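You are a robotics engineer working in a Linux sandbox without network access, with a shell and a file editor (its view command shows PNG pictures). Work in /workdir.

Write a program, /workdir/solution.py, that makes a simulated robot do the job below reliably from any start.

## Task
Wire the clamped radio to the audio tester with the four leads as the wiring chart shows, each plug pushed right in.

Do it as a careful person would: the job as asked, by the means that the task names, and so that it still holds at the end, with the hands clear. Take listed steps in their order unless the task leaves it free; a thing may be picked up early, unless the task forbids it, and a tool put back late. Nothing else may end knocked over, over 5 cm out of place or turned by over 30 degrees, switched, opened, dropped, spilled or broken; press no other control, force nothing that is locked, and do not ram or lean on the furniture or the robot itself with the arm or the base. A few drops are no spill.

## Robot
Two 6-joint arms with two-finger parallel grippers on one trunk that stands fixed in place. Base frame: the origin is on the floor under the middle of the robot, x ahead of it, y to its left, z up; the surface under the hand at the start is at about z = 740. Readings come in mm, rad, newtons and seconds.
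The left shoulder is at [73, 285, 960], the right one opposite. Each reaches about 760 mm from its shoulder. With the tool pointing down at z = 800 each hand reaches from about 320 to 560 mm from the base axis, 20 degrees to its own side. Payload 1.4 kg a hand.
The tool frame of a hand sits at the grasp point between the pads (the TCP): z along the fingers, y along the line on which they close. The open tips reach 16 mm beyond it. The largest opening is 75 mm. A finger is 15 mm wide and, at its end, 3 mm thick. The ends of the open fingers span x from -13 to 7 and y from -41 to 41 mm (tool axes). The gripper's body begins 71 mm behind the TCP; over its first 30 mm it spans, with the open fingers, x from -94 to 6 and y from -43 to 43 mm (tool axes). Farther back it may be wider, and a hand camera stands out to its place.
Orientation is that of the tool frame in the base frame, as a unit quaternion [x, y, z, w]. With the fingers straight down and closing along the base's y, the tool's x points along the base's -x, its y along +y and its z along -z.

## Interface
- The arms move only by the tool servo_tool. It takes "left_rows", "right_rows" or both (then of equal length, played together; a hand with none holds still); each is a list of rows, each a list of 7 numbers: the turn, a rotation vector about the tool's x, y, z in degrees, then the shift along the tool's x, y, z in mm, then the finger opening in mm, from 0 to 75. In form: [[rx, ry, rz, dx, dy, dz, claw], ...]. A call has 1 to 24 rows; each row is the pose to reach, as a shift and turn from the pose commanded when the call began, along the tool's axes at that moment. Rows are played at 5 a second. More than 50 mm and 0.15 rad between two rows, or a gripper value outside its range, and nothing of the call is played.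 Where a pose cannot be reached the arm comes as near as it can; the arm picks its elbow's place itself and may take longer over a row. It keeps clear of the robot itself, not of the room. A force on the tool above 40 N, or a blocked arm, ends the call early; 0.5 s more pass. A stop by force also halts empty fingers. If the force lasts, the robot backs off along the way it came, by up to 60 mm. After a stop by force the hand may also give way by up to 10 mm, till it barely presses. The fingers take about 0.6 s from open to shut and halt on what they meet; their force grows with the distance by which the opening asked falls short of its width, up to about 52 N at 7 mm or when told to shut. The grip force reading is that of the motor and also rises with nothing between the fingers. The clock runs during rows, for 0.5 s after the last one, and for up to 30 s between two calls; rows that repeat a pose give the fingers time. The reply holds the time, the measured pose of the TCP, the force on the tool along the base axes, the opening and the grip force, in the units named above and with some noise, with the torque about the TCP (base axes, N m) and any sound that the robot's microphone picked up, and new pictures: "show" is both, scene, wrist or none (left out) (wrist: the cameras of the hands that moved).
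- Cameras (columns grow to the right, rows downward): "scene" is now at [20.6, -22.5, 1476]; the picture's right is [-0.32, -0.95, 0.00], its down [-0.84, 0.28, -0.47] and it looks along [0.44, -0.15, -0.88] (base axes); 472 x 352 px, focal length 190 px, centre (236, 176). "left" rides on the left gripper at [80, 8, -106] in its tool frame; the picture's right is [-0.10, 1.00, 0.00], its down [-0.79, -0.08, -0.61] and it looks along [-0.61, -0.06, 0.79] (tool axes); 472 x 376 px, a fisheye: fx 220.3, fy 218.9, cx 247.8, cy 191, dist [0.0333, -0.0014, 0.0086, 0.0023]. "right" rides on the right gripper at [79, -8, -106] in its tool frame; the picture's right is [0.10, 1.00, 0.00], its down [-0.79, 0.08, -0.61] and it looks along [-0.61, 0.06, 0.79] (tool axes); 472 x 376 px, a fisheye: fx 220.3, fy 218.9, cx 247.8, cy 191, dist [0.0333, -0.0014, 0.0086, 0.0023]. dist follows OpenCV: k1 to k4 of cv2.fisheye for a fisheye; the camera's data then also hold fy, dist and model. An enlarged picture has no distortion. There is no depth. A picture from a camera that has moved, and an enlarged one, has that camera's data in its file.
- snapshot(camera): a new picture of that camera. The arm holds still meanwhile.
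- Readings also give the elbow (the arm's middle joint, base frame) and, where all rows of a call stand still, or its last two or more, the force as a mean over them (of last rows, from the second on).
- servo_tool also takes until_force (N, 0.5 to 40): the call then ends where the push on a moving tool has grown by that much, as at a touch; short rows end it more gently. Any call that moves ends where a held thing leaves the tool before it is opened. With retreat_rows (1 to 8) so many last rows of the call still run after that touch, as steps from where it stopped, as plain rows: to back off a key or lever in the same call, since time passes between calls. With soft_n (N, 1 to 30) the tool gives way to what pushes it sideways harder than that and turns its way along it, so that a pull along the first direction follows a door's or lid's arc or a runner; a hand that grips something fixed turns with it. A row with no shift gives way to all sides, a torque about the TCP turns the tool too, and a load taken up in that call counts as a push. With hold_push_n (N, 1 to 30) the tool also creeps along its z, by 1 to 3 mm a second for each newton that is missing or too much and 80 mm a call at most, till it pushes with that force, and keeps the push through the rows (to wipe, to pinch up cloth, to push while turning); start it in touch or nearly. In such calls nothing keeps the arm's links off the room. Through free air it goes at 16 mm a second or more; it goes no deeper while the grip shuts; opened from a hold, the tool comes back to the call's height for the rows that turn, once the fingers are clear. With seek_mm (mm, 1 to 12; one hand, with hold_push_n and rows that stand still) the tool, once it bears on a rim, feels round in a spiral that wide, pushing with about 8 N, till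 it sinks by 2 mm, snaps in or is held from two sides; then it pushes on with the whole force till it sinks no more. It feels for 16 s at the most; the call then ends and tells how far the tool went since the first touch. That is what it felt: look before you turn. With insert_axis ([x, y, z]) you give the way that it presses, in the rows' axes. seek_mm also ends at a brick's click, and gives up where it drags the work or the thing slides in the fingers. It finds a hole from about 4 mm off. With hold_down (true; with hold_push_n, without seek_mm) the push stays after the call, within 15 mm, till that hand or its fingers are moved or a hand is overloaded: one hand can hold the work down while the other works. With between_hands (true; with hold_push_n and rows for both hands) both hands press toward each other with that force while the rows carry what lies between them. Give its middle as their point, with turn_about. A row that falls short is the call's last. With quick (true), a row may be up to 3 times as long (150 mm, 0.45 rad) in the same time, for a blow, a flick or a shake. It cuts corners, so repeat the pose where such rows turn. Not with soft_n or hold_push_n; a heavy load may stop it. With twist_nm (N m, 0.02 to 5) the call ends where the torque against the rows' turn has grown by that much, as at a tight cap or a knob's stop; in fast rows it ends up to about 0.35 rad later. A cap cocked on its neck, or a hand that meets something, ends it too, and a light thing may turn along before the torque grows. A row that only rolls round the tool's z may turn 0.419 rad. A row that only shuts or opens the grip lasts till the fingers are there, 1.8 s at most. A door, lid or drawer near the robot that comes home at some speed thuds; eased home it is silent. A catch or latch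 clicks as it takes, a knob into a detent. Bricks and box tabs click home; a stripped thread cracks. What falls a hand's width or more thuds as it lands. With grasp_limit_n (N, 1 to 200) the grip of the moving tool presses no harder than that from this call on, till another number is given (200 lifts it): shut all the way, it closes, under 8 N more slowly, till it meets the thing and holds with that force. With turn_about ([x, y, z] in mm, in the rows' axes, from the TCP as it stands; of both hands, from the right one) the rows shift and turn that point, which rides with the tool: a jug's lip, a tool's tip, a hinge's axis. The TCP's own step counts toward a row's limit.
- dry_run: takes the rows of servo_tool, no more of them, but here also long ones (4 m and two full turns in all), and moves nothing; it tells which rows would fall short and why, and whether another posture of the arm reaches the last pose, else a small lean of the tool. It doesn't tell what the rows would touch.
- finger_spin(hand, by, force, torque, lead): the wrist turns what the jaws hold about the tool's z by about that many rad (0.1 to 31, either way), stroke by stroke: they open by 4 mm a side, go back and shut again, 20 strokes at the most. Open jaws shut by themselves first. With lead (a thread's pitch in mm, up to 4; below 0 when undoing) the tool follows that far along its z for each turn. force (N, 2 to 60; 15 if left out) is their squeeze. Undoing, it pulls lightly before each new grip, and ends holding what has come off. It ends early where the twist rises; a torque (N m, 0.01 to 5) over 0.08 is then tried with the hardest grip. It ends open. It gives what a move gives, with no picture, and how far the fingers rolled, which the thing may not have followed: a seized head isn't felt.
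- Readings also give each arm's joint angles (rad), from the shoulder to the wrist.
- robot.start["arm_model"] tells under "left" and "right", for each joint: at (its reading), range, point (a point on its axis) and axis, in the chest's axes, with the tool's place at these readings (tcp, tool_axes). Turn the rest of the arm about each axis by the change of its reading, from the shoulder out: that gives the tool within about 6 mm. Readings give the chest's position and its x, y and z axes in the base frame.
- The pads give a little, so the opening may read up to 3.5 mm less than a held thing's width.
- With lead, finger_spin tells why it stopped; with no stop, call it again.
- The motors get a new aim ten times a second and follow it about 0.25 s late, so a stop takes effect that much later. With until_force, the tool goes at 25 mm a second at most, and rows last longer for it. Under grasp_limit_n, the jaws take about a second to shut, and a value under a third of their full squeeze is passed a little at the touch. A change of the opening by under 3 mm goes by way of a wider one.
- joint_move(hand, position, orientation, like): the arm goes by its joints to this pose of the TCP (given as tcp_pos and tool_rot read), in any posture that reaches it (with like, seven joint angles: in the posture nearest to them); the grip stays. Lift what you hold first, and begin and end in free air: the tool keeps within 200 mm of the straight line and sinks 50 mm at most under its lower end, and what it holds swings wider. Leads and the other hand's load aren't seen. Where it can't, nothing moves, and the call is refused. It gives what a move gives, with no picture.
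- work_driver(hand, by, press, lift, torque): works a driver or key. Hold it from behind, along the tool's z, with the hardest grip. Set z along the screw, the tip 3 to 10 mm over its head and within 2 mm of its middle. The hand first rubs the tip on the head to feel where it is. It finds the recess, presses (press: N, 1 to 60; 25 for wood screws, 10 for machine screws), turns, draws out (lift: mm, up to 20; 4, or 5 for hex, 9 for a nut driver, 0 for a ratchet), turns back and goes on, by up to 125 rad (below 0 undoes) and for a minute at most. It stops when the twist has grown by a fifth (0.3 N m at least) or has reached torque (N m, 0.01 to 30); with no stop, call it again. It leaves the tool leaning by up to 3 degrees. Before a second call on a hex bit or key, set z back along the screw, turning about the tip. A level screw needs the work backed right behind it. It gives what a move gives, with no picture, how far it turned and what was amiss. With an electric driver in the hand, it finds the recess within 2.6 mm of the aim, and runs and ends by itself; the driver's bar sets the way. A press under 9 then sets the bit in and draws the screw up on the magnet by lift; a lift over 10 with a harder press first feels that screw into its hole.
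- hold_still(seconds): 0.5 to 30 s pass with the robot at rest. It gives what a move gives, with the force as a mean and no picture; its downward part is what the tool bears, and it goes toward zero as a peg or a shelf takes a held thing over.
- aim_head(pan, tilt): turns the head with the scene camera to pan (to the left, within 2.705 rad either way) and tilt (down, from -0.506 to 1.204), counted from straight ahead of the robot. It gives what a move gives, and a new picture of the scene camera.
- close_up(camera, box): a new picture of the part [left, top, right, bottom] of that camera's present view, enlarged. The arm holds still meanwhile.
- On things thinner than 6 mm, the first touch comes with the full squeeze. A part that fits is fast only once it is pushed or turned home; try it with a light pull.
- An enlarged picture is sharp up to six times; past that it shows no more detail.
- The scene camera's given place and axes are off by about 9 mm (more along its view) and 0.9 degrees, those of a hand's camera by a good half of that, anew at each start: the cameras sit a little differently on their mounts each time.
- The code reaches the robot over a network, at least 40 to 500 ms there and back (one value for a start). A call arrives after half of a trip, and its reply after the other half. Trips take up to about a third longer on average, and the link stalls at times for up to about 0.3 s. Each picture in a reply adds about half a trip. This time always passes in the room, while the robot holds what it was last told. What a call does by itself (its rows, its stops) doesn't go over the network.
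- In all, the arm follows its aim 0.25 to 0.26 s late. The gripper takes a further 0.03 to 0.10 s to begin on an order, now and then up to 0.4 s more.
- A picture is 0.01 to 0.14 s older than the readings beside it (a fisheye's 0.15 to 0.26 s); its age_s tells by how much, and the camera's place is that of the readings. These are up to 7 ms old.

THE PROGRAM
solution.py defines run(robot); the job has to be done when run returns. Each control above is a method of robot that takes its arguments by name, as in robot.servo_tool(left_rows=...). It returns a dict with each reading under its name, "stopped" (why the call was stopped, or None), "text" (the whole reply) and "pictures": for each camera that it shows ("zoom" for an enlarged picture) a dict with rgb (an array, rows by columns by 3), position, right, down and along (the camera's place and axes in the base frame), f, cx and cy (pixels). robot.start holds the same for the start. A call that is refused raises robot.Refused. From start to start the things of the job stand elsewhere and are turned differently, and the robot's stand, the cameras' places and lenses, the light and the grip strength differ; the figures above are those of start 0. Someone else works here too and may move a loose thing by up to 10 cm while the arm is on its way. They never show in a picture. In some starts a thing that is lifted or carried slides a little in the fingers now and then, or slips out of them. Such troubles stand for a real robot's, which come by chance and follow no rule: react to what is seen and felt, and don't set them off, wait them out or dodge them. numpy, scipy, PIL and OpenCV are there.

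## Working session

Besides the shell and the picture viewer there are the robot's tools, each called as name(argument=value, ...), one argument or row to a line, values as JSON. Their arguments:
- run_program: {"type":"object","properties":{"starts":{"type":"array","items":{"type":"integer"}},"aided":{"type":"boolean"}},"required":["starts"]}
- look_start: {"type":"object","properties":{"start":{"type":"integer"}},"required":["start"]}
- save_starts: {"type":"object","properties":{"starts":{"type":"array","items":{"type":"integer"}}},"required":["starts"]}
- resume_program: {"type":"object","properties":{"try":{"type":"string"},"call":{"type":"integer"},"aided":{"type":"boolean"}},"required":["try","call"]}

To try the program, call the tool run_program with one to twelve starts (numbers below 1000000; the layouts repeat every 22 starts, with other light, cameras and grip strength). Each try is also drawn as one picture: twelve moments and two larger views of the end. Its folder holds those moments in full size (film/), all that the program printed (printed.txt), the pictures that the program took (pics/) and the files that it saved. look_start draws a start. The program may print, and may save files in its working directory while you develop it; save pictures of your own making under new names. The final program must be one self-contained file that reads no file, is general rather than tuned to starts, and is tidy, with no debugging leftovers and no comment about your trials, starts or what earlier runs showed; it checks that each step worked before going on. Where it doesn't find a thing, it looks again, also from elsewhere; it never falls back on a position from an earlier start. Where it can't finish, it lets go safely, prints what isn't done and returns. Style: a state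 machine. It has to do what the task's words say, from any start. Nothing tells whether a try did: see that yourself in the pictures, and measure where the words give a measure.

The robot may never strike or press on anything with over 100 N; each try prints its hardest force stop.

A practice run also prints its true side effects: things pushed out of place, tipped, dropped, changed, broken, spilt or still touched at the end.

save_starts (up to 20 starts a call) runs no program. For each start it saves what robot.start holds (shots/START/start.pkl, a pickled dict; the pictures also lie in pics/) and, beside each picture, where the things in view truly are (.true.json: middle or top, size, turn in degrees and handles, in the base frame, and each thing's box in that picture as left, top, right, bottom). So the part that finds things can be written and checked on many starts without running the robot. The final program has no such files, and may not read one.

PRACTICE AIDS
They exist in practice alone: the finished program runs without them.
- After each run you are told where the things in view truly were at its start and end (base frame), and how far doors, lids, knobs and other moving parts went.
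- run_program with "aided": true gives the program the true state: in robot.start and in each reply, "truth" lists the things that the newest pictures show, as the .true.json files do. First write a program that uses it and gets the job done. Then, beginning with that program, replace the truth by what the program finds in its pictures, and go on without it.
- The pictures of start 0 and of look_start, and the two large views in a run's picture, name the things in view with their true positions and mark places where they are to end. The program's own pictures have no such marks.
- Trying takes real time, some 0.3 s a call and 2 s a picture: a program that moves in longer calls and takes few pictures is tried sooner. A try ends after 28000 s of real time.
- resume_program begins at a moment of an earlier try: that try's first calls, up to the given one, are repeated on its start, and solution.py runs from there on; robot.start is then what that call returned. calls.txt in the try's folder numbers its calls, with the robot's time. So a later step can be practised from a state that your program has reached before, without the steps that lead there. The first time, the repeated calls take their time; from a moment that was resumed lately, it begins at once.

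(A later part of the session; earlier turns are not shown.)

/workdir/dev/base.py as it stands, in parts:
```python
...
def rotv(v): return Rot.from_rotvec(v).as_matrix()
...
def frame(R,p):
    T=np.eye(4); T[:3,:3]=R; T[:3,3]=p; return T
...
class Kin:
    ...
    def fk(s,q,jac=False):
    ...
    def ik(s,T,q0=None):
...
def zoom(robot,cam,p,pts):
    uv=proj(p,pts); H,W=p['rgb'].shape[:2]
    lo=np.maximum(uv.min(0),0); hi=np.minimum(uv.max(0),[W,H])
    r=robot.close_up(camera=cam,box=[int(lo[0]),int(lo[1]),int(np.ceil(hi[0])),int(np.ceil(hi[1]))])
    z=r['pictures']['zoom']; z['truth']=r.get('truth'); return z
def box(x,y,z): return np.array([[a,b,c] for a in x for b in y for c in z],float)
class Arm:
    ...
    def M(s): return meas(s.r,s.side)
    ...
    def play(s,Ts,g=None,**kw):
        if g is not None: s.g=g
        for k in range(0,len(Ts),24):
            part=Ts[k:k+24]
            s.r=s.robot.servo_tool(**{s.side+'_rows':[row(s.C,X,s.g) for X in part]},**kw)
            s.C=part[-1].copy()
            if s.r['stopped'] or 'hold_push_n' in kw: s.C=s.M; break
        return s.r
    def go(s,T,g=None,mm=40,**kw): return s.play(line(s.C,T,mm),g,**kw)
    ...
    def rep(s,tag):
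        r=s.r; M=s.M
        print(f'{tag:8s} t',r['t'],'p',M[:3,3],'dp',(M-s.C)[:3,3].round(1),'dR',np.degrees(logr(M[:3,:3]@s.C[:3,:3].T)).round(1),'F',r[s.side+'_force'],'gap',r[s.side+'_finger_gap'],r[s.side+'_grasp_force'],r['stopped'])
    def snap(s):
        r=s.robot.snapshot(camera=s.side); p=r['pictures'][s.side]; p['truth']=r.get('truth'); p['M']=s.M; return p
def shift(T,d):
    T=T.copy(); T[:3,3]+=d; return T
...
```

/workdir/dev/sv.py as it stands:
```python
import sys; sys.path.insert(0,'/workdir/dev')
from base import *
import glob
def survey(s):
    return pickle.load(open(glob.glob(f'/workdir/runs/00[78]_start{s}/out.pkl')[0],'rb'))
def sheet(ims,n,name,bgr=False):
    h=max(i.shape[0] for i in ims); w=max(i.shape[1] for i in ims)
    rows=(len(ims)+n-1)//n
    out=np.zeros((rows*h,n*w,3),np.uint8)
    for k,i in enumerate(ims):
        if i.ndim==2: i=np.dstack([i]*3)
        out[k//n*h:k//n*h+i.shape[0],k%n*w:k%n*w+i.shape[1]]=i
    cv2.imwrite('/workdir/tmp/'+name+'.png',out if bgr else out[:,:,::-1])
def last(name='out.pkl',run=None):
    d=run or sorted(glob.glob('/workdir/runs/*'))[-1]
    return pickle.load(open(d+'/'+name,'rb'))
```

View /workdir/runs/010_start12/film.png

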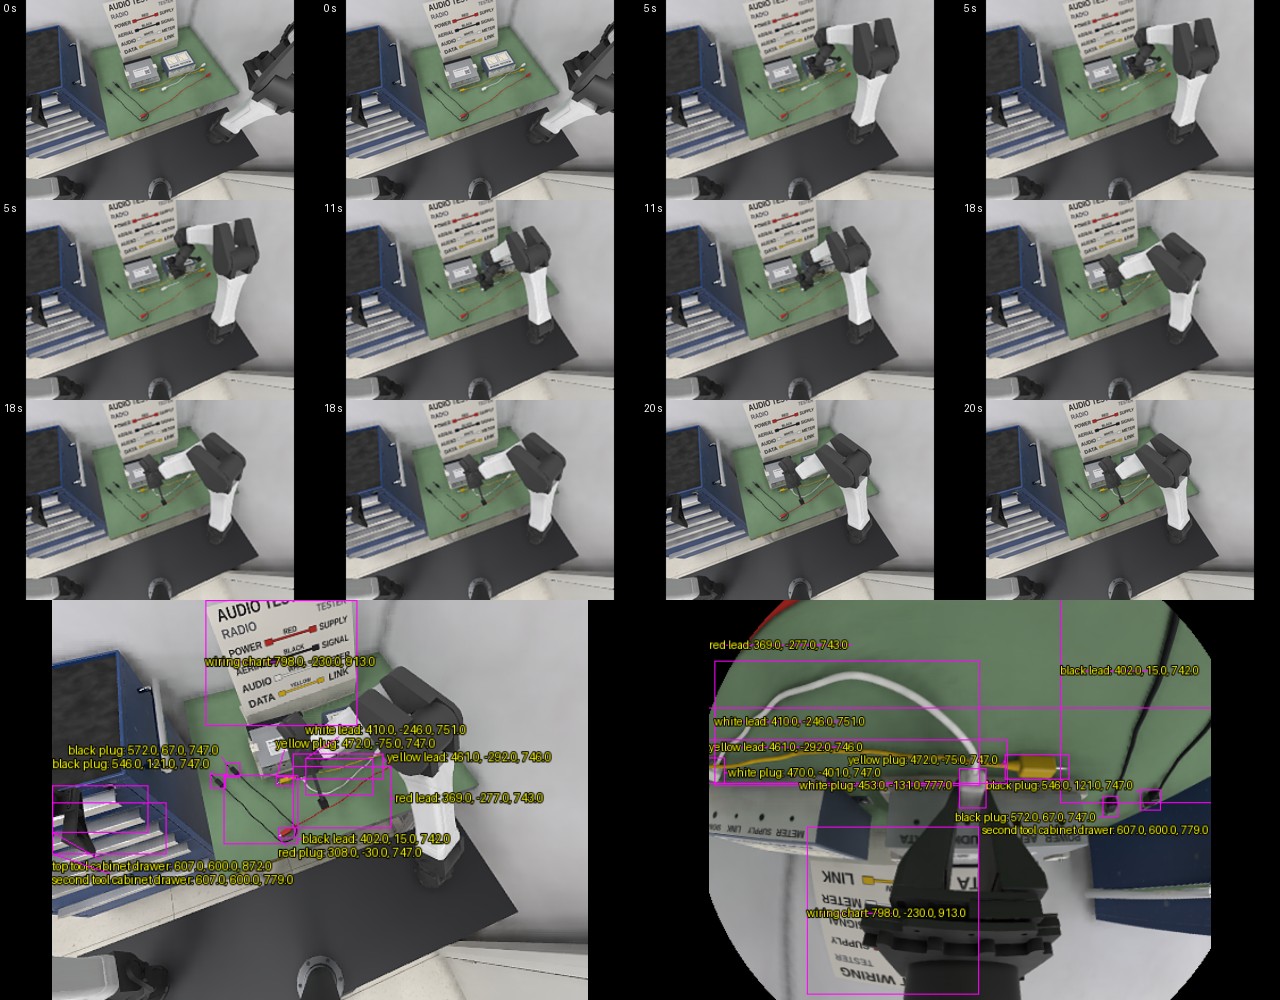

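```bash
cd /workdir; cat runs/010_start12/solution.py | tail -50; python3 -c "
import sys; sys.path.insert(0,'dev')
from sv import *
for s in (12,1,9):
  o=survey(s)
  print(o['table'],o['radio'].keys())
  for t in o['truth']: print({k:v for k,v in t.items() if k!='box'})
"
```

```text
import sys; sys.path.insert(0,'/workdir/dev')
from base import *
def run(robot):
    S=robot.start; out={}; P=[]
    R=Arm(robot,'right'); lean=np.radians(30)
    def look(c,h=30):
        p=R.snap(); z=zoom(robot,'right',p,(R.M@np.c_[box([-h,h],[-h,h],[10]),np.ones(4)].T).T[:,:3]); P.extend([p,z])
    c,yaw=plugs_true(S['truth'],'white')[0]
    G=grasp_pose(c,yaw,lean)
    q,e=R.K.ik(shift(G,[0,0,90])); print(q,e)
    R.goq(q,32); R.rep('above'); look(c)
    R.go(shift(G,[0,0,20])); R.fine(shift(G,[0,0,20]),1); R.rep('near'); look(c)
    C0=R.C.copy()
    R.go(shift(R.C,[0,0,-35]),mm=4,until_force=4); R.rep('touch'); print(R.r['text'][:300]); look(c)
    R.play([R.C]*2,0); R.rep('grip'); look(c,22)
    R.go(shift(R.C,[0,0,50])); R.rep('lift'); look(c,22)
    T=grasp_pose([517-14-14-40,-137,771],0,lean)
    R.go(shift(T,[-20,0,30])); R.rep('turn')
    R.go(T); R.fine(T,1); R.rep('pre'); look(c,22)
    p=P[-2]; P.append(zoom(robot,'right',p,box([517],[-20,-220],[740,800])))
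    pickle.dump(P,open('out.pkl','wb'))
(np.int64(176), np.int64(-655), np.int64(249)) dict_keys(['position', 'right', 'down', 'along', 'f', 'cx', 'cy', 'age_s', 'rgb', 'truth'])
{'name': 'black lead', 'centre': [402.0, 15.0, 742.0], 'corners': [[516.0, 106.0, 747.0], [283.0, -17.0, 742.0], [305.0, -60.0, 742.0], [543.0, 52.0, 747.0]], 'top_z': 748.0}
{'name': 'black plug', 'centre': [546.0, 121.0, 747.0], 'size': [15.0, 15.0, 70.0], 'yaw': -63.0, 'tilt': 90, 'foot_top_z': [740.0, 755.0]}
{'name': 'black plug', 'centre': [572.0, 67.0, 747.0], 'size': [15.0, 15.0, 70.0], 'yaw': -63.0, 'tilt': 90, 'foot_top_z': [740.0, 755.0]}
{'name': 'red lead', 'centre': [369.0, -277.0, 743.0], 'corners': [[313.0, -52.0, 747.0], [313.0, -52.0, 747.0], [425.0, -502.0, 747.0], [425.0, -502.0, 747.0]], 'top_z': 748.0}
{'name': 'red plug', 'centre': [308.0, -30.0, 747.0], 'size': [15.0, 15.0, 50.0], 'yaw': 14.0, 'tilt': 90, 'foot_top_z': [740.0, 755.0]}
{'name': 'red plug', 'centre': [430.0, -524.0, 747.0], 'size': [15.0, 15.0, 50.0], 'yaw': -166.0, 'tilt': 90, 'foot_top_z': [740.0, 755.0]}
{'name': 'yellow lead', 'centre': [483.0, -291.0, 744.0], 'corners': [[472.0, -100.0, 747.0], [472.0, -100.0, 747.0], [482.0, -482.0, 747.0], [482.0, -482.0, 747.0]], 'top_z': 748.0}
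{'name': 'yellow plug', 'centre': [472.0, -75.0, 747.0], 'size': [15.0, 15.0, 54.0], 'yaw': 1.0, 'tilt': 90, 'foot_top_z': [740.0, 755.0]}
{'name': 'yellow plug', 'centre': [482.0, -507.0, 747.0], 'size': [15.0, 15.0, 54.0], 'yaw': 180.0, 'tilt': 90, 'foot_top_z': [740.0, 755.0]}
{'name': 'white lead', 'centre': [475.0, -372.0, 743.0], 'corners': [[439.0, -230.0, 747.0], [439.0, -230.0, 747.0], [510.0, -514.0, 748.0], [510.0, -514.0, 748.0]], 'top_z': 748.0}
{'name': 'white plug', 'centre': [434.0, -205.0, 747.0], 'size': [15.0, 15.0, 54.0], 'yaw': 13.0, 'tilt': 90, 'foot_top_z': [740.0, 755.0]}
{'name': 'white plug', 'centre': [518.0, -538.0, 747.0], 'size': [15.0, 15.0, 54.0], 'yaw': -163.0, 'tilt': 90, 'foot_top_z': [740.0, 755.0]}
(np.int64(332), np.int64(-487), np.int64(201)) dict_keys(['position', 'right', 'down', 'along', 'f', 'cx', 'cy', 'age_s', 'rgb', 'truth'])
{'name': 'black lead', 'centre': [288.0, 316.0, 736.0], 'corners': [[192.0, 389.0, 713.0], [170.0, 349.0, 732.0], [401.0, 225.0, 747.0], [428.0, 278.0, 748.0]], 'top_z': 748.0}
{'name': 'black plug', 'centre': [457.0, 263.0, 747.0], 'size': [15.0, 15.0, 70.0], 'yaw': -117.0, 'tilt': 90, 'foot_top_z': [740.0, 755.0]}
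{'name': 'black plug', 'centre': [430.0, 210.0, 747.0], 'size': [15.0, 15.0, 70.0], 'yaw': -117.0, 'tilt': 90, 'foot_top_z': [740.0, 755.0]}
{'name': 'red lead', 'centre': [314.0, -145.0, 743.0], 'corners': [[283.0, 85.0, 747.0], [283.0, 85.0, 747.0], [345.0, -375.0, 747.0], [345.0, -375.0, 747.0]], 'top_z': 748.0}
{'name': 'red plug', 'centre': [280.0, 108.0, 747.0], 'size': [15.0, 15.0, 50.0], 'yaw': 8.0, 'tilt': 90, 'foot_top_z': [740.0, 755.0]}
{'name': 'red plug', 'centre': [348.0, -397.0, 747.0], 'size': [15.0, 15.0, 50.0], 'yaw': -172.0, 'tilt': 90, 'foot_top_z': [740.0, 755.0]}
{'name': 'yellow lead', 'centre': [342.0, -91.0, 743.0], 'corners': [[328.0, 100.0, 747.0], [328.0, 100.0, 747.0], [351.0, -282.0, 747.0], [351.0, -282.0, 747.0]], 'top_z': 748.0}
{'name': 'yellow plug', 'centre': [327.0, 125.0, 747.0], 'size': [15.0, 15.0, 54.0], 'yaw': 2.0, 'tilt': 90, 'foot_top_z': [740.0, 755.0]}
{'name': 'yellow plug', 'centre': [349.0, -307.0, 747.0], 'size': [15.0, 15.0, 54.0], 'yaw': 176.0, 'tilt': 90, 'foot_top_z': [740.0, 755.0]}
{'name': 'white lead', 'centre': [405.0, -38.0, 743.0], 'corners': [[402.0, 109.0, 747.0], [402.0, 109.0, 747.0], [407.0, -185.0, 747.0], [407.0, -185.0, 747.0]], 'top_z': 748.0}
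{'name': 'white plug', 'centre': [402.0, 134.0, 747.0], 'size': [15.0, 15.0, 54.0], 'yaw': 1.0, 'tilt': 90, 'foot_top_z': [740.0, 755.0]}
{'name': 'white plug', 'centre': [407.0, -210.0, 747.0], 'size': [15.0, 15.0, 54.0], 'yaw': -179.0, 'tilt': 90, 'foot_top_z': [740.0, 755.0]}
(np.int64(323), np.int64(-499), np.int64(207)) dict_keys(['position', 'right', 'down', 'along', 'f', 'cx', 'cy', 'age_s', 'rgb', 'truth'])
{'name': 'black lead', 'centre': [338.0, 168.0, 742.0], 'corners': [[459.0, 250.0, 747.0], [218.0, 145.0, 742.0], [236.0, 100.0, 742.0], [482.0, 195.0, 747.0]], 'top_z': 748.0}
{'name': 'black plug', 'centre': [489.0, 263.0, 747.0], 'size': [15.0, 15.0, 70.0], 'yaw': -68.0, 'tilt': 90, 'foot_top_z': [740.0, 755.0]}
{'name': 'black plug', 'centre': [512.0, 207.0, 747.0], 'size': [15.0, 15.0, 70.0], 'yaw': -68.0, 'tilt': 90, 'foot_top_z': [740.0, 755.0]}
{'name': 'red lead', 'centre': [273.0, -181.0, 743.0], 'corners': [[289.0, 50.0, 747.0], [258.0, -412.0, 747.0], [258.0, -412.0, 747.0], [289.0, 50.0, 747.0]], 'top_z': 748.0}
{'name': 'red plug', 'centre': [291.0, 73.0, 747.0], 'size': [15.0, 15.0, 50.0], 'yaw': -4.0, 'tilt': 90, 'foot_top_z': [740.0, 755.0]}
{'name': 'red plug', 'centre': [256.0, -435.0, 747.0], 'size': [15.0, 15.0, 50.0], 'yaw': 176.0, 'tilt': 90, 'foot_top_z': [740.0, 755.0]}
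{'name': 'yellow lead', 'centre': [361.0, -219.0, 743.0], 'corners': [[351.0, -27.0, 747.0], [351.0, -27.0, 747.0], [370.0, -411.0, 747.0], [370.0, -411.0, 747.0]], 'top_z': 748.0}
{'name': 'yellow plug', 'centre': [350.0, -3.0, 747.0], 'size': [15.0, 15.0, 54.0], 'yaw': 3.0, 'tilt': 90, 'foot_top_z': [740.0, 755.0]}
{'name': 'yellow plug', 'centre': [371.0, -436.0, 747.0], 'size': [15.0, 15.0, 54.0], 'yaw': -177.0, 'tilt': 90, 'foot_top_z': [740.0, 755.0]}
{'name': 'white lead', 'centre': [412.0, -75.0, 743.0], 'corners': [[424.0, 71.0, 747.0], [399.0, -222.0, 747.0], [399.0, -222.0, 747.0], [424.0, 71.0, 747.0]], 'top_z': 748.0}
{'name': 'white plug', 'centre': [426.0, 96.0, 747.0], 'size': [15.0, 15.0, 54.0], 'yaw': -5.0, 'tilt': 90, 'foot_top_z': [740.0, 755.0]}
{'name': 'white plug', 'centre': [397.0, -246.0, 747.0], 'size': [15.0, 15.0, 54.0], 'yaw': 175.0, 'tilt': 90, 'foot_top_z': [740.0, 755.0]}
```

```bash
cd /workdir; cat > solution.py <<'EOF'
import sys; sys.path.insert(0,'/workdir/dev')
from base import *
def run(robot):
    R=Arm(robot,'right'); R.g=0; P=[]
    def true():
        p=R.snap(); ts=[t for t in p['truth'] if t['name']=='white plug']
        t=min(ts,key=lambda t:np.linalg.norm(np.array(t['centre'])-R.M[:3,3])); print('   true',{k:v for k,v in t.items() if k not in('box','name','size')}); return np.array(t['centre']),p
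    def look():
        c,p=true(); z=zoom(robot,'right',p,(R.M@np.c_[box([-40,20],[-30,30],[10]),np.ones(4)].T).T[:,:3]); P.extend([p,z])
    goal=np.array([517-27-10,-137,784.])
    for k in range(3):
        c,p=true(); R.go(shift(R.C,goal-c)); R.rep('servo')
    look()
    ax=R.M[:3,:3].T@[1,0,0]
    R.play([R.C]*4,hold_push_n=15,seek_mm=6,insert_axis=[float(a) for a in ax]); R.rep('seek'); print(R.r['text'][:900]); look()
    R.play([R.C]*6,hold_push_n=25,insert_axis=[float(a) for a in ax]); R.rep('push'); print(R.r['text'][:900]); look()
    R.play([R.C]*2,26); R.rep('open'); look()
    R.go(shift(R.C,[-25,0,45])); R.rep('back'); look()
    pickle.dump(P,open('out.pkl','wb'))
EOF
```

```text
(no output)
```

resume_program(
  try="010_start12",
  call=20,
  aided=true,
)

```text
start 12: the program ran to its end; ended at 46 s after 20 calls; force stops 0; side effects: none; picture: runs/012_start12/film.png
truly, at the start (base frame, mm): black lead middle [402.0, 15.0, 742.0]; black plug middle [546.0, 121.0, 747.0], turned -63.0 degrees; black plug middle [572.0, 67.0, 747.0], turned -63.0 degrees; red lead middle [369.0, -277.0, 743.0]; red plug middle [308.0, -30.0, 747.0], turned 14.0 degrees; red plug middle [430.0, -524.0, 747.0], turned -166.0 degrees; yellow lead middle [483.0, -291.0, 744.0]; yellow plug middle [472.0, -75.0, 747.0], turned 1.0 degrees; yellow plug middle [482.0, -507.0, 747.0], turned 180.0 degrees; white lead middle [475.0, -372.0, 743.0]; white plug middle [434.0, -205.0, 747.0], turned 13.0 degrees; white plug middle [518.0, -538.0, 747.0], turned -163.0 degrees; top tool cabinet drawer middle [607.0, 600.0, 872.0], slid to 0.0 (shut 0.0, open 375.0); second tool cabinet drawer middle [607.0, 600.0, 779.0], slid to 0.0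 (shut 0.0, open 375.0)
truly, at the end (base frame, mm): black lead middle [402.0, 15.0, 742.0]; black plug middle [546.0, 121.0, 747.0], turned -63.0 degrees; black plug middle [572.0, 67.0, 747.0], turned -63.0 degrees; red lead middle [369.0, -277.0, 743.0]; red plug middle [308.0, -30.0, 747.0], turned 14.0 degrees; red plug middle [430.0, -524.0, 747.0], turned -166.0 degrees; yellow lead middle [461.0, -292.0, 746.0]; yellow plug middle [472.0, -75.0, 748.0], turned 1.0 degrees; yellow plug middle [477.0, -507.0, 747.0], turned -166.0 degrees; white lead middle [413.0, -249.0, 745.0]; white plug middle [475.0, -131.0, 753.0], turned -78.0 degrees; white plug middle [470.0, -401.0, 747.0], turned -149.0 degrees; wiring chart middle [798.0, -230.0, 913.0], turned -84.0 degrees; top tool cabinet drawer middle [607.0, 600.0, 872.0], slid to 0.0 (shut 0.0, open 375.0); second tool cabinet drawer middle [607.0, 600.0, 779.0], slid to 0.0 (shut 0.0, open 375.0)
truly, parts that move: top tool cabinet drawer slides from 0 (shut) to 375 (open) mm: 0 at the start, 0 to 0 on the way, 0 at the end; second tool cabinet drawer slides from 0 (shut) to 375 (open) mm: 0 at the start, 0 to 0 on the way, 0 at the end
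.2]
left_tool_rot: [0.0, 1.0, 0.003, -0.005]
left_force: [-0.8, 0.0, -0.1]
left_mean force: [0.01, -0.06, 0.04]
left_wrist_torque: [-0.05, 0.01, 0.04]
left_finger_gap: 75.0
left_grasp_force: 0.1
left_joint angles: [-0.208, 0.122, 0.0, 1.689, 1.339, 1.58, -0.208]
left_elbow: [111.1, 310.8, 1222.3]
right_tcp_pos: [479.9, -143.6, 791.9]
right_tool_rot: [-0.03, 0.994, -0.004, 0.107]
right_force: [-13.0, 1.2, 4.4]
right_mean force: [-11.11, -1.38, 0.79]
right_wrist_torque: [-0.03, 0.14, 0.05]
right_finger_gap: 14.1
right_grasp_force: 58.1
right_joint angles: [0.358, 0.815, 0.0, 1.426, 0.7, 1.648, 0.29]
right_elbow: [258.8, -225.9, 1141.0]
right joints allow a turn about the tool's z of: [1.745, -2.443]
the right tool went since the first touch: [4.2, 0.3, 5.1]
chest position: [-0.3, 0.1, 960.0]
chest axes: [[1.0, 0.0, 0.0003], [0.0, 1.0, 0.0], [-0.0003,
   true {'centre': [477.0, -139.0, 782.0], 'yaw': -87.0, 'tilt': 71, 'foot_top_z': [766.0, 798.0]}
push     t 42.7 p [ 480.3 -144.3  791.8] dp [0. 0. 0.] dR [0. 0. 0.] F [-21.5, -0.4, 5.8] gap 14.1 58.0 None
t: 42.7
left_tcp_pos: [311.4, 363.9, 982.2]
left_tool_rot: [0.0, 1.0, 0.003, -0.005]
left_force: [0.2, 1.1, 0.7]
left_mean force: [-0.04, 0.18, 0.08]
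left_wrist_torque: [-0.01, -0.04, 0.01]
left_finger_gap: 75.0
left_grasp_force: 0.1
left_joint angles: [-0.208, 0.122, 0.0, 1.689, 1.339, 1.58, -0.208]
left_elbow: [111.1, 310.8, 1222.3]
right_tcp_pos: [480.3, -144.3, 791.8]
right_tool_rot: [-0.03, 0.998, -0.013, 0.06]
right_force: [-21.5, -0.4, 5.8]
right_mean force: [-21.96, -0.85, 5.75]
right_wrist_torque: [-0.14, -0.58, -0.18]
right_finger_gap: 14.1
right_grasp_force: 58.0
right_joint angles: [0.349, 0.908, 0.0, 1.257, 0.873, 1.632, 0.286]
right_elbow: [274.0, -222.2, 1123.1]
right joints allow a turn about the tool's z of: [1.745, -2.269]
chest position: [-0.5, 0.2, 960.0]
chest axes: [[1.0, 0.0, 0.0005], [0.0, 1.0, -0.0001], [-0.0005, 0.0001, 1.0]]
head pan, tilt: [-0.367, 1.093]
   true {'centre': [474.0, -140.0, 781.0], 'yaw': -88.0, 'tilt': 66, 'foot_top_z': [763.0, 799.0]}
open     t 44.1 p [ 480.4 -139.2  792.3] dp [0.1 5.1 0.5] dR [ 1.1  0.  -0. ] F [-20.5, 2.0, 6.2] gap 25.8 0.1 None
   true {'centre': [475.0, -131.0, 753.0], 'yaw': -78.0, 'tilt': 86, 'foot_top_z': [742.0, 763.0]}
back     t 45.5 p [ 491.2 -145.6  808.7] dp [ 35.9  -1.3 -28.1] dR [ 1.3 -9.5 -1.5] F [-2.8, 3.8, -1.1] gap 26.1 0.0 None
   true {'centre': [475.0, -131.0, 753.0], 'yaw': -78.0, 'tilt': 86, 'foot_top_z': [742.0, 763.0]}
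```

```bash
cd /workdir; grep -v "^left_\|^chest\|^head\|elbow" runs/012_start12/printed.txt | cut -c1-420; python3 -c "
import sys; sys.path.insert(0,'dev')
from sv import *
P=last()
sheet([p['rgb'] for p in P[1::2]],3,'a')"
```

```text
   true {'centre': [453.0, -131.0, 777.0], 'yaw': -89.0, 'tilt': 90, 'foot_top_z': [769.0, 786.0]}
servo    t 20.4 p [ 471.6 -142.9  791.2] dp [-5.4 -1.5 -0.2] dR [-0.3  0.5 -0.1] F [-3.5, -1.4, -0.4] gap 14.1 58.0 None
   true {'centre': [475.0, -139.0, 785.0], 'yaw': -90.0, 'tilt': 90, 'foot_top_z': [777.0, 793.0]}
servo    t 21.3 p [ 471.9 -143.   786.8] dp [-10.1  -3.6  -3.6] dR [-0.7  1.3 -0.1] F [-3.4, -1.2, 0.5] gap 14.1 58.1 None
   true {'centre': [475.0, -139.0, 780.0], 'yaw': -90.0, 'tilt': 89, 'foot_top_z': [772.0, 788.0]}
servo    t 22.2 p [ 472.5 -143.2  788.3] dp [-14.5  -5.8  -6.1] dR [-0.9  2.5  0.2] F [-3.4, -0.7, 0.0] gap 14.1 57.8 None
   true {'centre': [475.0, -140.0, 781.0], 'yaw': -89.0, 'tilt': 88, 'foot_top_z': [772.0, 790.0]}
seek     t 40.7 p [ 479.9 -143.6  791.9] dp [0. 0. 0.] dR [0. 0. 0.] F [-13.0, 1.2, 4.4] gap 14.1 58.1 None
t: 40.7
right_tcp_pos: [479.9, -143.6, 791.9]
right_tool_rot: [-0.03, 0.994, -0.004, 0.107]
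right_force: [-13.0, 1.2, 4.4]
right_mean force: [-11.11, -1.38, 0.79]
right_wrist_torque: [-0.03, 0.14, 0.05]
right_finger_gap: 14.1
right_grasp_force: 58.1
right_joint angles: [0.358, 0.815, 0.0, 1.426, 0.7, 1.648, 0.29]
right joints allow a turn about the tool's z of: [1.745, -2.443]
the right tool went since the first touch: [4.2, 0.3, 5.1]
   true {'centre': [477.0, -139.0, 782.0], 'yaw': -87.0, 'tilt': 71, 'foot_top_z': [766.0, 798.0]}
push     t 42.7 p [ 480.3 -144.3  791.8] dp [0. 0. 0.] dR [0. 0. 0.] F [-21.5, -0.4, 5.8] gap 14.1 58.0 None
t: 42.7
right_tcp_pos: [480.3, -144.3, 791.8]
right_tool_rot: [-0.03, 0.998, -0.013, 0.06]
right_force: [-21.5, -0.4, 5.8]
right_mean force: [-21.96, -0.85, 5.75]
right_wrist_torque: [-0.14, -0.58, -0.18]
right_finger_gap: 14.1
right_grasp_force: 58.0
right_joint angles: [0.349, 0.908, 0.0, 1.257, 0.873, 1.632, 0.286]
right joints allow a turn about the tool's z of: [1.745, -2.269]
   true {'centre': [474.0, -140.0, 781.0], 'yaw': -88.0, 'tilt': 66, 'foot_top_z': [763.0, 799.0]}
open     t 44.1 p [ 480.4 -139.2  792.3] dp [0.1 5.1 0.5] dR [ 1.1  0.  -0. ] F [-20.5, 2.0, 6.2] gap 25.8 0.1 None
   true {'centre': [475.0, -131.0, 753.0], 'yaw': -78.0, 'tilt': 86, 'foot_top_z': [742.0, 763.0]}
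back     t 45.5 p [ 491.2 -145.6  808.7] dp [ 35.9  -1.3 -28.1] dR [ 1.3 -9.5 -1.5] F [-2.8, 3.8, -1.1] gap 26.1 0.0 None
   true {'centre': [475.0, -131.0, 753.0], 'yaw': -78.0, 'tilt': 86, 'foot_top_z': [742.0, 763.0]}
```

View /workdir/tmp/a.png

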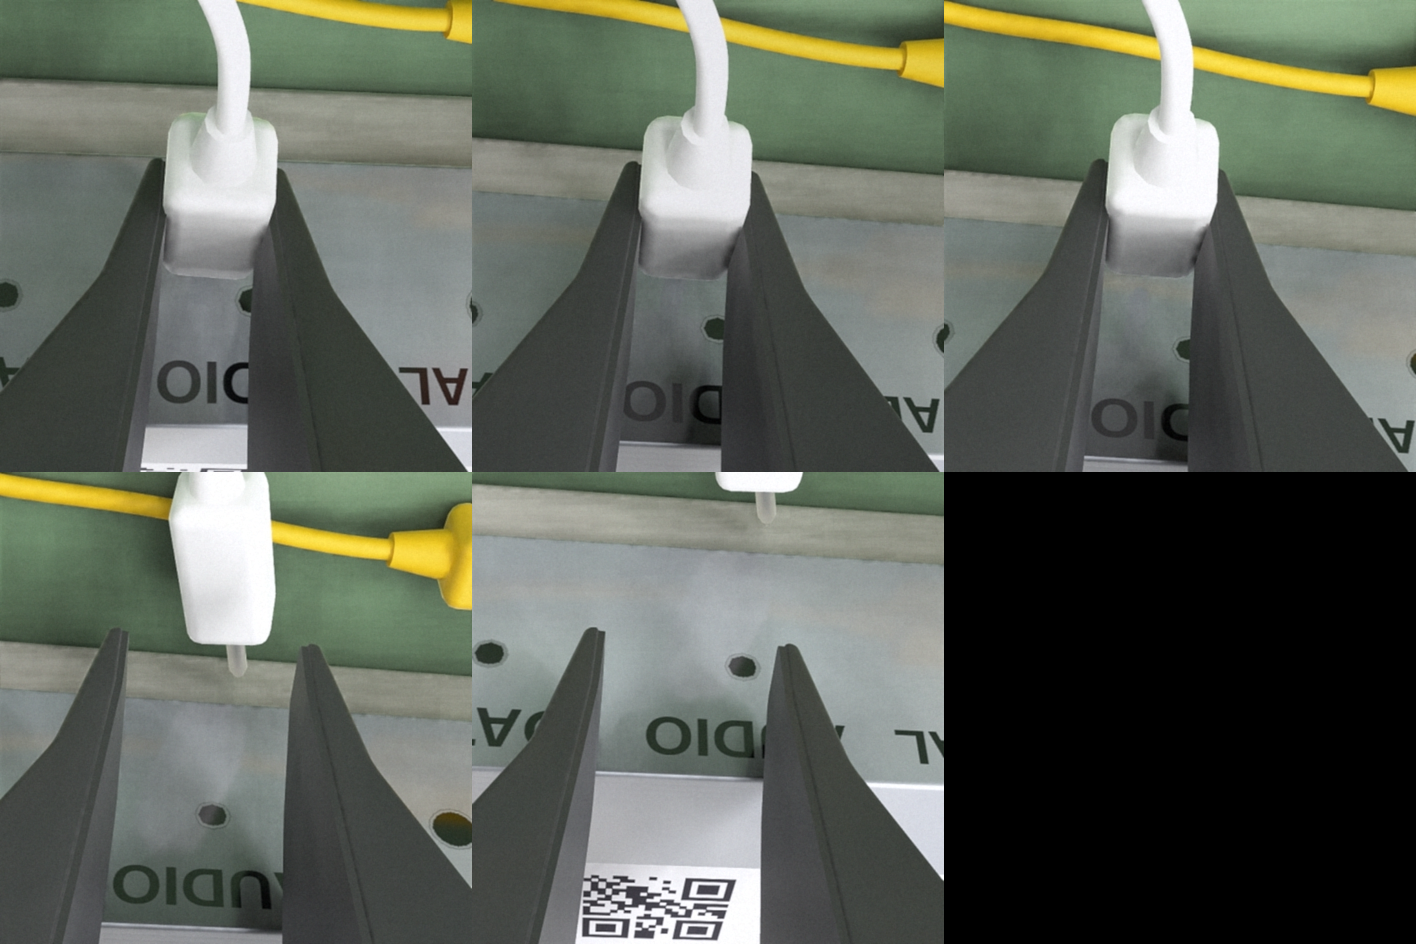

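```bash
cd /workdir; cat > solution.py <<'EOF'
import sys; sys.path.insert(0,'/workdir/dev')
from base import *
def run(robot):
    R=Arm(robot,'right'); R.g=0; P=[]; LOG=[]
    M=R.M; R.C=frame(rotv(-np.radians([.7,.1,.3]))@M[:3,:3],M[:3,3]-[1.2,6,3.1])
    def true():
        p=R.snap(); ts=[t for t in p['truth'] if t['name']=='white plug']
        t=min(ts,key=lambda t:np.linalg.norm(np.array(t['centre'])-R.M[:3,3])); print('   true',{k:v for k,v in t.items() if k not in('box','name','size')}); return np.array(t['centre']),p
    def look():
        c,p=true(); z=zoom(robot,'right',p,(R.M@np.c_[box([-40,20],[-30,30],[10]),np.ones(4)].T).T[:,:3]); P.extend([p,z])
    def log(tag):
        R.rep(tag); qc,_=R.K.ik(R.C,R.q); qm,_=R.K.ik(R.M,R.q); _,J,_=R.K.fk(R.q,True); J[:3]/=1000
        tau=J.T@np.r_[R.r['right_force'],R.r['right_wrist_torque']]
        print('      dq',((qc-qm)*1000).round(0),'tau',tau.round(2),[l for l in R.r['text'].split('\n') if 'sound' in l or 'heard' in l]); LOG.append((qc-qm,tau))
    goal=np.array([470,-135,786.])
    for k in range(4):
        c,p=true(); R.go(shift(R.C,0.9*(goal-c))); log('servo')
    look()
    D=R.M.copy()
    for k in range(14):
        M=R.M; want=D.copy(); want[0,3]=min(M[0,3]+5,D[0,3]+24)
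        N=frame(want[:3,:3]@M[:3,:3].T@R.C[:3,:3],R.C[:3,3]+(want[:3,3]-M[:3,3]))
        R.go(N); log('push')
        if k%3==2: look()
        if R.r['stopped'] or R.r['right_force'][0]<-28: break
    look()
    pickle.dump(P,open('out.pkl','wb')); pickle.dump(LOG,open('log.pkl','wb'))
EOF
```

```text
(no output)
```

resume_program(
  try="010_start12",
  call=20,
  aided=true,
)

```text
start 12: the program ran to its end; ended at 36 s after 34 calls; force stops 0; side effects: wire white lead a is still touched; picture: runs/013_start12/film.png
truly, at the start (base frame, mm): black lead middle [402.0, 15.0, 742.0]; black plug middle [546.0, 121.0, 747.0], turned -63.0 degrees; black plug middle [572.0, 67.0, 747.0], turned -63.0 degrees; red lead middle [369.0, -277.0, 743.0]; red plug middle [308.0, -30.0, 747.0], turned 14.0 degrees; red plug middle [430.0, -524.0, 747.0], turned -166.0 degrees; yellow lead middle [483.0, -291.0, 744.0]; yellow plug middle [472.0, -75.0, 747.0], turned 1.0 degrees; yellow plug middle [482.0, -507.0, 747.0], turned 180.0 degrees; white lead middle [475.0, -372.0, 743.0]; white plug middle [434.0, -205.0, 747.0], turned 13.0 degrees; white plug middle [518.0, -538.0, 747.0], turned -163.0 degrees; top tool cabinet drawer middle [607.0, 600.0, 872.0], slid to 0.0 (shut 0.0, open 375.0); second tool cabinet drawer middle [607.0, 600.0, 779.0], slid to 0.0 (shut 0.0, open 375.0)
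truly, at the end (base frame, mm): black lead middle [402.0, 15.0, 742.0]; black plug middle [546.0, 121.0, 747.0], turned -63.0 degrees; black plug middle [572.0, 67.0, 747.0], turned -63.0 degrees; red lead middle [369.0, -277.0, 743.0]; red plug middle [308.0, -30.0, 747.0], turned 14.0 degrees; red plug middle [430.0, -524.0, 747.0], turned -166.0 degrees; yellow lead middle [461.0, -292.0, 746.0]; yellow plug middle [472.0, -75.0, 747.0], turned 1.0 degrees; yellow plug middle [477.0, -507.0, 747.0], turned -166.0 degrees; white lead middle [417.0, -246.0, 752.0]; white plug middle [475.0, -134.0, 779.0], turned -90.0 degrees; white plug middle [470.0, -401.0, 747.0], turned -149.0 degrees; wiring chart middle [798.0, -230.0, 913.0], turned -84.0 degrees; top tool cabinet drawer middle [607.0, 600.0, 872.0], slid to 0.0 (shut 0.0, open 375.0); second tool cabinet drawer middle [607.0, 600.0, 779.0], slid to 0.0 (shut 0.0, open 375.0)
truly, parts that move: top tool cabinet drawer slides from 0 (shut) to 375 (open) mm: 0 at the start, 0 to 0 on the way, 0 at the end; second tool cabinet drawer slides from 0 (shut) to 375 (open) mm: 0 at the start, 0 to 0 on the way, 0 at the end
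789.7] dp [-19.2   2.2  -5. ] dR [-0.3  4.3  0.9] F [-4.7, -0.6, 2.0] gap 14.1 58.1 None
      dq [-12.   6.  -2. -77.  24. -10.] tau [ 0.55 -0.12  1.17  0.86 -0.17 -0.05] []
push     t 28.3 p [ 472.8 -138.3  789.7] dp [-24.    2.1  -6.9] dR [-0.4  5.5  1.1] F [-6.5, -0.6, 1.5] gap 14.1 58.0 None
      dq [-13.   6.  -3. -96.  31. -11.] tau [ 0.78  0.32  1.89  1.22 -0.28  0.02] []
   true {'centre': [475.0, -134.0, 783.0], 'yaw': -90.0, 'tilt': 89, 'foot_top_z': [774.0, 791.0]}
push     t 29.4 p [ 473.1 -138.3  789.6] dp [-28.7   2.   -8.9] dR [-0.4  6.5  1.4] F [-6.8, -0.7, 2.5] gap 14.1 58.0 None
      dq [ -14.    8.   -6. -112.   38.  -11.] tau [ 0.82  0.03  1.83  1.3  -0.24 -0.04] []
push     t 30.2 p [ 473.4 -138.4  789.5] dp [-33.4   1.8 -11. ] dR [-0.5  7.6  1.8] F [-8.7, -0.7, 3.5] gap 14.1 57.6 None
      dq [ -15.   10.  -10. -127.   45.  -10.] tau [ 1.08 -0.16  2.16  1.57 -0.33  0.02] []
push     t 31.0 p [ 473.6 -138.4  789.6] dp [-38.2   1.6 -13. ] dR [-0.6  8.5  2.1] F [-10.0, -1.4, 4.4] gap 14.1 57.9 None
      dq [ -16.   13.  -17. -139.   52.   -9.] tau [ 1.06 -0.27  2.51  1.86 -0.29 -0.08] []
   true {'centre': [475.0, -134.0, 782.0], 'yaw': -89.0, 'tilt': 89, 'foot_top_z': [774.0, 791.0]}
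push     t 32.0 p [ 474.  -138.6  789.8] dp [-42.8   1.2 -14.8] dR [-0.8  9.6  2.4] F [-11.1, -1.2, 3.4] gap 14.1 57.5 None
      dq [ -17.   15.  -20. -157.   57.   -8.] tau [ 1.27  0.3   3.12  2.13 -0.4  -0.02] []
push     t 32.8 p [ 474.1 -138.4  786.8] dp [-47.7   1.  -19.6] dR [-1.2 10.9  2.8] F [-8.1, -0.7, 1.3] gap 14.1 58.1 None
      dq [ -19.    9.  -20. -173.   63.   -6.] tau [ 1.07  0.84  2.7   1.75 -0.42 -0.06] []
push     t 33.6 p [ 474.4 -138.5  786.7] dp [-52.4   0.7 -24.5] dR [-1.5 12.1  3.1] F [-7.1, 1.7, 1.7] gap 14.1 58.1 None
      dq [ -21.    4.  -24. -186.   67.   -6.] tau [ 1.9   0.36  1.88  1.3  -0.7   0.03] []
   true {'centre': [475.0, -134.0, 779.0], 'yaw': -89.0, 'tilt': 89, 'foot_top_z': [770.0, 787.0]}
push     t 34.6 p [ 474.6 -138.4  786.7] dp [-57.2   0.5 -29.4] dR [-1.7 13.2  3.4] F [-9.0, 1.1, 1.5] gap 14.1 57.9 None
      dq [ -22.    1.  -29. -197.   73.   -5.] tau [ 1.99  0.82  2.73  1.8  -0.76 -0.02] []
push     t 35.5 p [ 474.8 -138.5  786.8] dp [-62.    0.2 -34.2] dR [-1.9 14.4  3.7] F [-11.4, 0.1, 0.5] gap 14.1 58.3 None
      dq [ -23.   -3.  -34. -209.   79.   -5.] tau [ 1.93  1.62  3.94  2.4  -0.72 -0.03] []
   true {'centre': [475.0, -134.0, 779.0], 'yaw': -90.0, 'tilt': 89, 'foot_top_z': [770.0, 787.0]}
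```

```bash
cd /workdir; head -32 runs/013_start12/printed.txt | cut -c1-420; python3 -c "
import sys; sys.path.insert(0,'dev')
from sv import *
P=last()
sheet([p['rgb'] for p in P[1::2]],3,'a')"
```

```text
   true {'centre': [453.0, -131.0, 777.0], 'yaw': -89.0, 'tilt': 90, 'foot_top_z': [769.0, 786.0]}
servo    t 20.4 p [ 464.2 -141.   793.4] dp [0.1 4.  4. ] dR [ 0.4 -0.3 -0. ] F [-2.4, -1.3, -0.1] gap 14.1 58.0 None
      dq [-7.  8.  4. -7.  1. -9.] tau [-0.16  0.44  1.03  0.58  0.04 -0.01] []
   true {'centre': [468.0, -138.0, 787.0], 'yaw': -90.0, 'tilt': 91, 'foot_top_z': [778.0, 795.0]}
servo    t 21.3 p [ 465.1 -140.1  791.4] dp [-0.8  2.2  2.9] dR [ 0.2 -0.   0. ] F [-1.8, -1.1, 1.3] gap 14.1 58.1 None
      dq [-5.  7.  2. -9.  0. -5.] tau [-0.18 -0.21  0.44  0.36  0.12 -0.04] []
   true {'centre': [469.0, -137.0, 785.0], 'yaw': -90.0, 'tilt': 91, 'foot_top_z': [777.0, 793.0]}
servo    t 22.2 p [ 466.5 -139.   792.9] dp [-0.3  1.5  3.5] dR [ 0.3 -0.2  0.2] F [-1.1, -0.9, 0.5] gap 14.1 57.8 None
      dq [-2. 10. -1. -5.  3. -1.] tau [-0.18  0.03  0.41  0.28  0.09 -0.06] []
   true {'centre': [470.0, -137.0, 786.0], 'yaw': -90.0, 'tilt': 91, 'foot_top_z': [778.0, 794.0]}
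servo    t 23.1 p [ 466.8 -138.2  791.6] dp [0.  0.5 2.2] dR [ 0.3 -0.   0.1] F [-1.9, -1.3, 0.2] gap 14.1 57.7 None
      dq [ 1.  6.  0. -4.  5. -0.] tau [-0.21  0.27  0.8   0.48  0.1  -0.07] []
   true {'centre': [471.0, -136.0, 785.0], 'yaw': -90.0, 'tilt': 91, 'foot_top_z': [777.0, 793.0]}
push     t 24.1 p [ 471.2 -137.3  791.7] dp [-0.6  1.4  2.3] dR [0.3 0.1 0.1] F [-1.0, -0.4, -0.1] gap 14.1 58.2 None
      dq [-1.  6.  2. -8.  5. -3.] tau [ 0.03  0.23  0.45  0.26  0.02 -0.06] []
push     t 24.9 p [ 471.9 -137.9  789.9] dp [-4.9  1.7  0.6] dR [0.1 0.9 0.4] F [-3.7, 0.0, -0.2] gap 14.1 57.9 None
      dq [ -5.   6.  -1. -20.   8.  -2.] tau [ 0.56  0.64  1.35  0.78 -0.21  0.04] []
push     t 25.7 p [ 472.2 -138.   789.6] dp [-9.6  1.9 -1.4] dR [-0.2  2.1  0.5] F [-3.5, -0.5, 0.2] gap 14.1 57.7 None
      dq [ -8.   4.   1. -41.  11.  -5.] tau [ 0.37  0.46  1.23  0.74 -0.14 -0.02] []
   true {'centre': [475.0, -134.0, 783.0], 'yaw': -90.0, 'tilt': 89, 'foot_top_z': [774.0, 791.0]}
push     t 26.8 p [ 472.4 -137.9  789.9] dp [-14.4   2.2  -3.1] dR [-0.3  3.2  0.8] F [-1.6, 1.0, 0.7] gap 14.1 58.3 None
      dq [-10.   5.  -1. -58.  17.  -6.] tau [ 0.65 -0.14  0.2   0.17 -0.21  0.06] []
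push     t 27.5 p [ 472.6 -138.2  789.7] dp [-19.2   2.2  -5. ] dR [-0.3  4.3  0.9] F [-4.7, -0.6, 2.0] gap 14.1 58.1 None
      dq [-12.   6.  -2. -77.  24. -10.] tau [ 0.55 -0.12  1.17  0.86 -0.17 -0.05] []
push     t 28.3 p [ 472.8 -138.3  789.7] dp [-24.    2.1  -6.9] dR [-0.4  5.5  1.1] F [-6.5, -0.6, 1.5] gap 14.1 58.0 None
      dq [-13.   6.  -3. -96.  31. -11.] tau [ 0.78  0.32  1.89  1.22 -0.28  0.02] []
   true {'centre': [475.0, -134.0, 783.0], 'yaw': -90.0, 'tilt': 89, 'foot_top_z': [774.0, 791.0]}
push     t 29.4 p [ 473.1 -138.3  789.6] dp [-28.7   2.   -8.9] dR [-0.4  6.5  1.4] F [-6.8, -0.7, 2.5] gap 14.1 58.0 None
      dq [ -14.    8.   -6. -112.   38.  -11.] tau [ 0.82  0.03  1.83  1.3  -0.24 -0.04] []
push     t 30.2 p [ 473.4 -138.4  789.5] dp [-33.4   1.8 -11. ] dR [-0.5  7.6  1.8] F [-8.7, -0.7, 3.5] gap 14.1 57.6 None
      dq [ -15.   10.  -10. -127.   45.  -10.] tau [ 1.08 -0.16  2.16  1.57 -0.33  0.02] []
push     t 31.0 p [ 473.6 -138.4  789.6] dp [-38.2   1.6 -13. ] dR [-0.6  8.5  2.1] F [-10.0, -1.4, 4.4] gap 14.1 57.9 None
```

View /workdir/tmp/a.png

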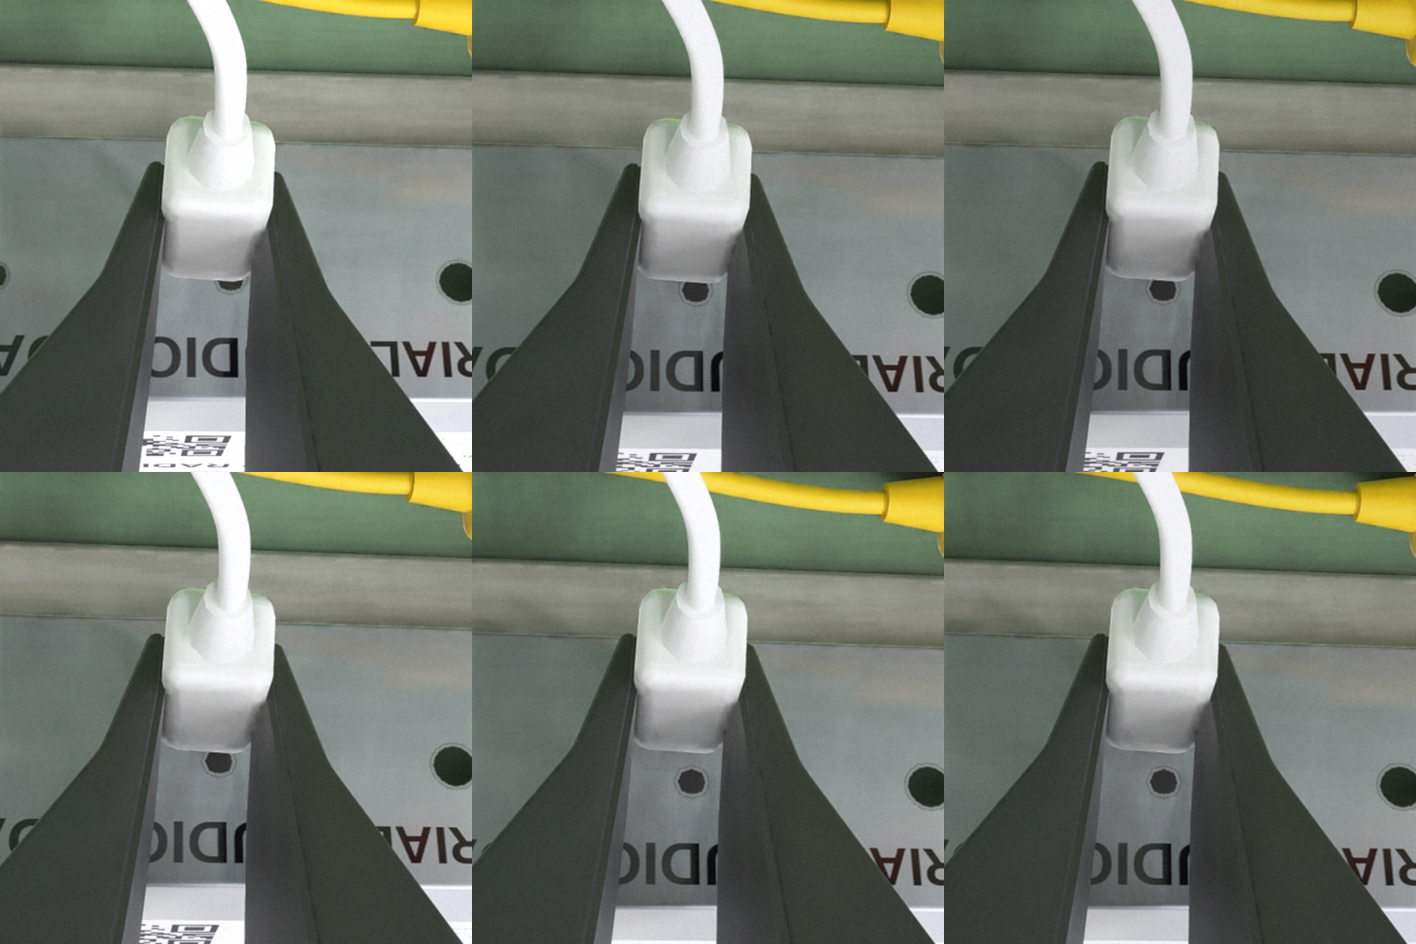

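```bash
cd /workdir; sed -i 's/goal=np.array(\[470,-135,786.\])/goal=np.array([472,-134.5,788.])/; s/range(14)/range(22)/; s/if k%3==2: look()/if k%5==2: look()/' solution.py; sed -i 's/^        t=min(ts,key=lambda t:np.linalg.norm(np.array(t\[.centre.\])-R.M\[:3,3\])); print/        t=min(ts,key=lambda t:np.linalg.norm(np.array(t["centre"])-R.M[:3,3])); print/' solution.py; cat >> solution.py <<'EOF'
    print('\n'*40+' '*3000)
EOF
```

```text
(no output)
```

resume_program(
  try="010_start12",
  call=20,
  aided=true,
)

```text
start 12: the program ran to its end; ended at 42 s after 42 calls; force stops 0; side effects: wire white lead a is still touched; picture: runs/014_start12/film.png
truly, at the start (base frame, mm): black lead middle [402.0, 15.0, 742.0]; black plug middle [546.0, 121.0, 747.0], turned -63.0 degrees; black plug middle [572.0, 67.0, 747.0], turned -63.0 degrees; red lead middle [369.0, -277.0, 743.0]; red plug middle [308.0, -30.0, 747.0], turned 14.0 degrees; red plug middle [430.0, -524.0, 747.0], turned -166.0 degrees; yellow lead middle [483.0, -291.0, 744.0]; yellow plug middle [472.0, -75.0, 747.0], turned 1.0 degrees; yellow plug middle [482.0, -507.0, 747.0], turned 180.0 degrees; white lead middle [475.0, -372.0, 743.0]; white plug middle [434.0, -205.0, 747.0], turned 13.0 degrees; white plug middle [518.0, -538.0, 747.0], turned -163.0 degrees; top tool cabinet drawer middle [607.0, 600.0, 872.0], slid to 0.0 (shut 0.0, open 375.0); second tool cabinet drawer middle [607.0, 600.0, 779.0], slid to 0.0 (shut 0.0, open 375.0)
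truly, at the end (base frame, mm): black lead middle [402.0, 15.0, 742.0]; black plug middle [546.0, 121.0, 747.0], turned -63.0 degrees; black plug middle [572.0, 67.0, 747.0], turned -63.0 degrees; red lead middle [369.0, -277.0, 743.0]; red plug middle [308.0, -30.0, 747.0], turned 14.0 degrees; red plug middle [430.0, -524.0, 747.0], turned -166.0 degrees; yellow lead middle [461.0, -292.0, 746.0]; yellow plug middle [472.0, -75.0, 747.0], turned 1.0 degrees; yellow plug middle [477.0, -507.0, 747.0], turned -166.0 degrees; white lead middle [418.0, -246.0, 754.0]; white plug middle [476.0, -134.0, 783.0], turned -89.0 degrees; white plug middle [470.0, -401.0, 747.0], turned -149.0 degrees; wiring chart middle [798.0, -230.0, 913.0], turned -84.0 degrees; top tool cabinet drawer middle [607.0, 600.0, 872.0], slid to 0.0 (shut 0.0, open 375.0); second tool cabinet drawer middle [607.0, 600.0, 779.0], slid to 0.0 (shut 0.0, open 375.0)
truly, parts that move: top tool cabinet drawer slides from 0 (shut) to 375 (open) mm: 0 at the start, 0 to 0 on the way, 0 at the end; second tool cabinet drawer slides from 0 (shut) to 375 (open) mm: 0 at the start, 0 to 0 on the way, 0 at the end
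```

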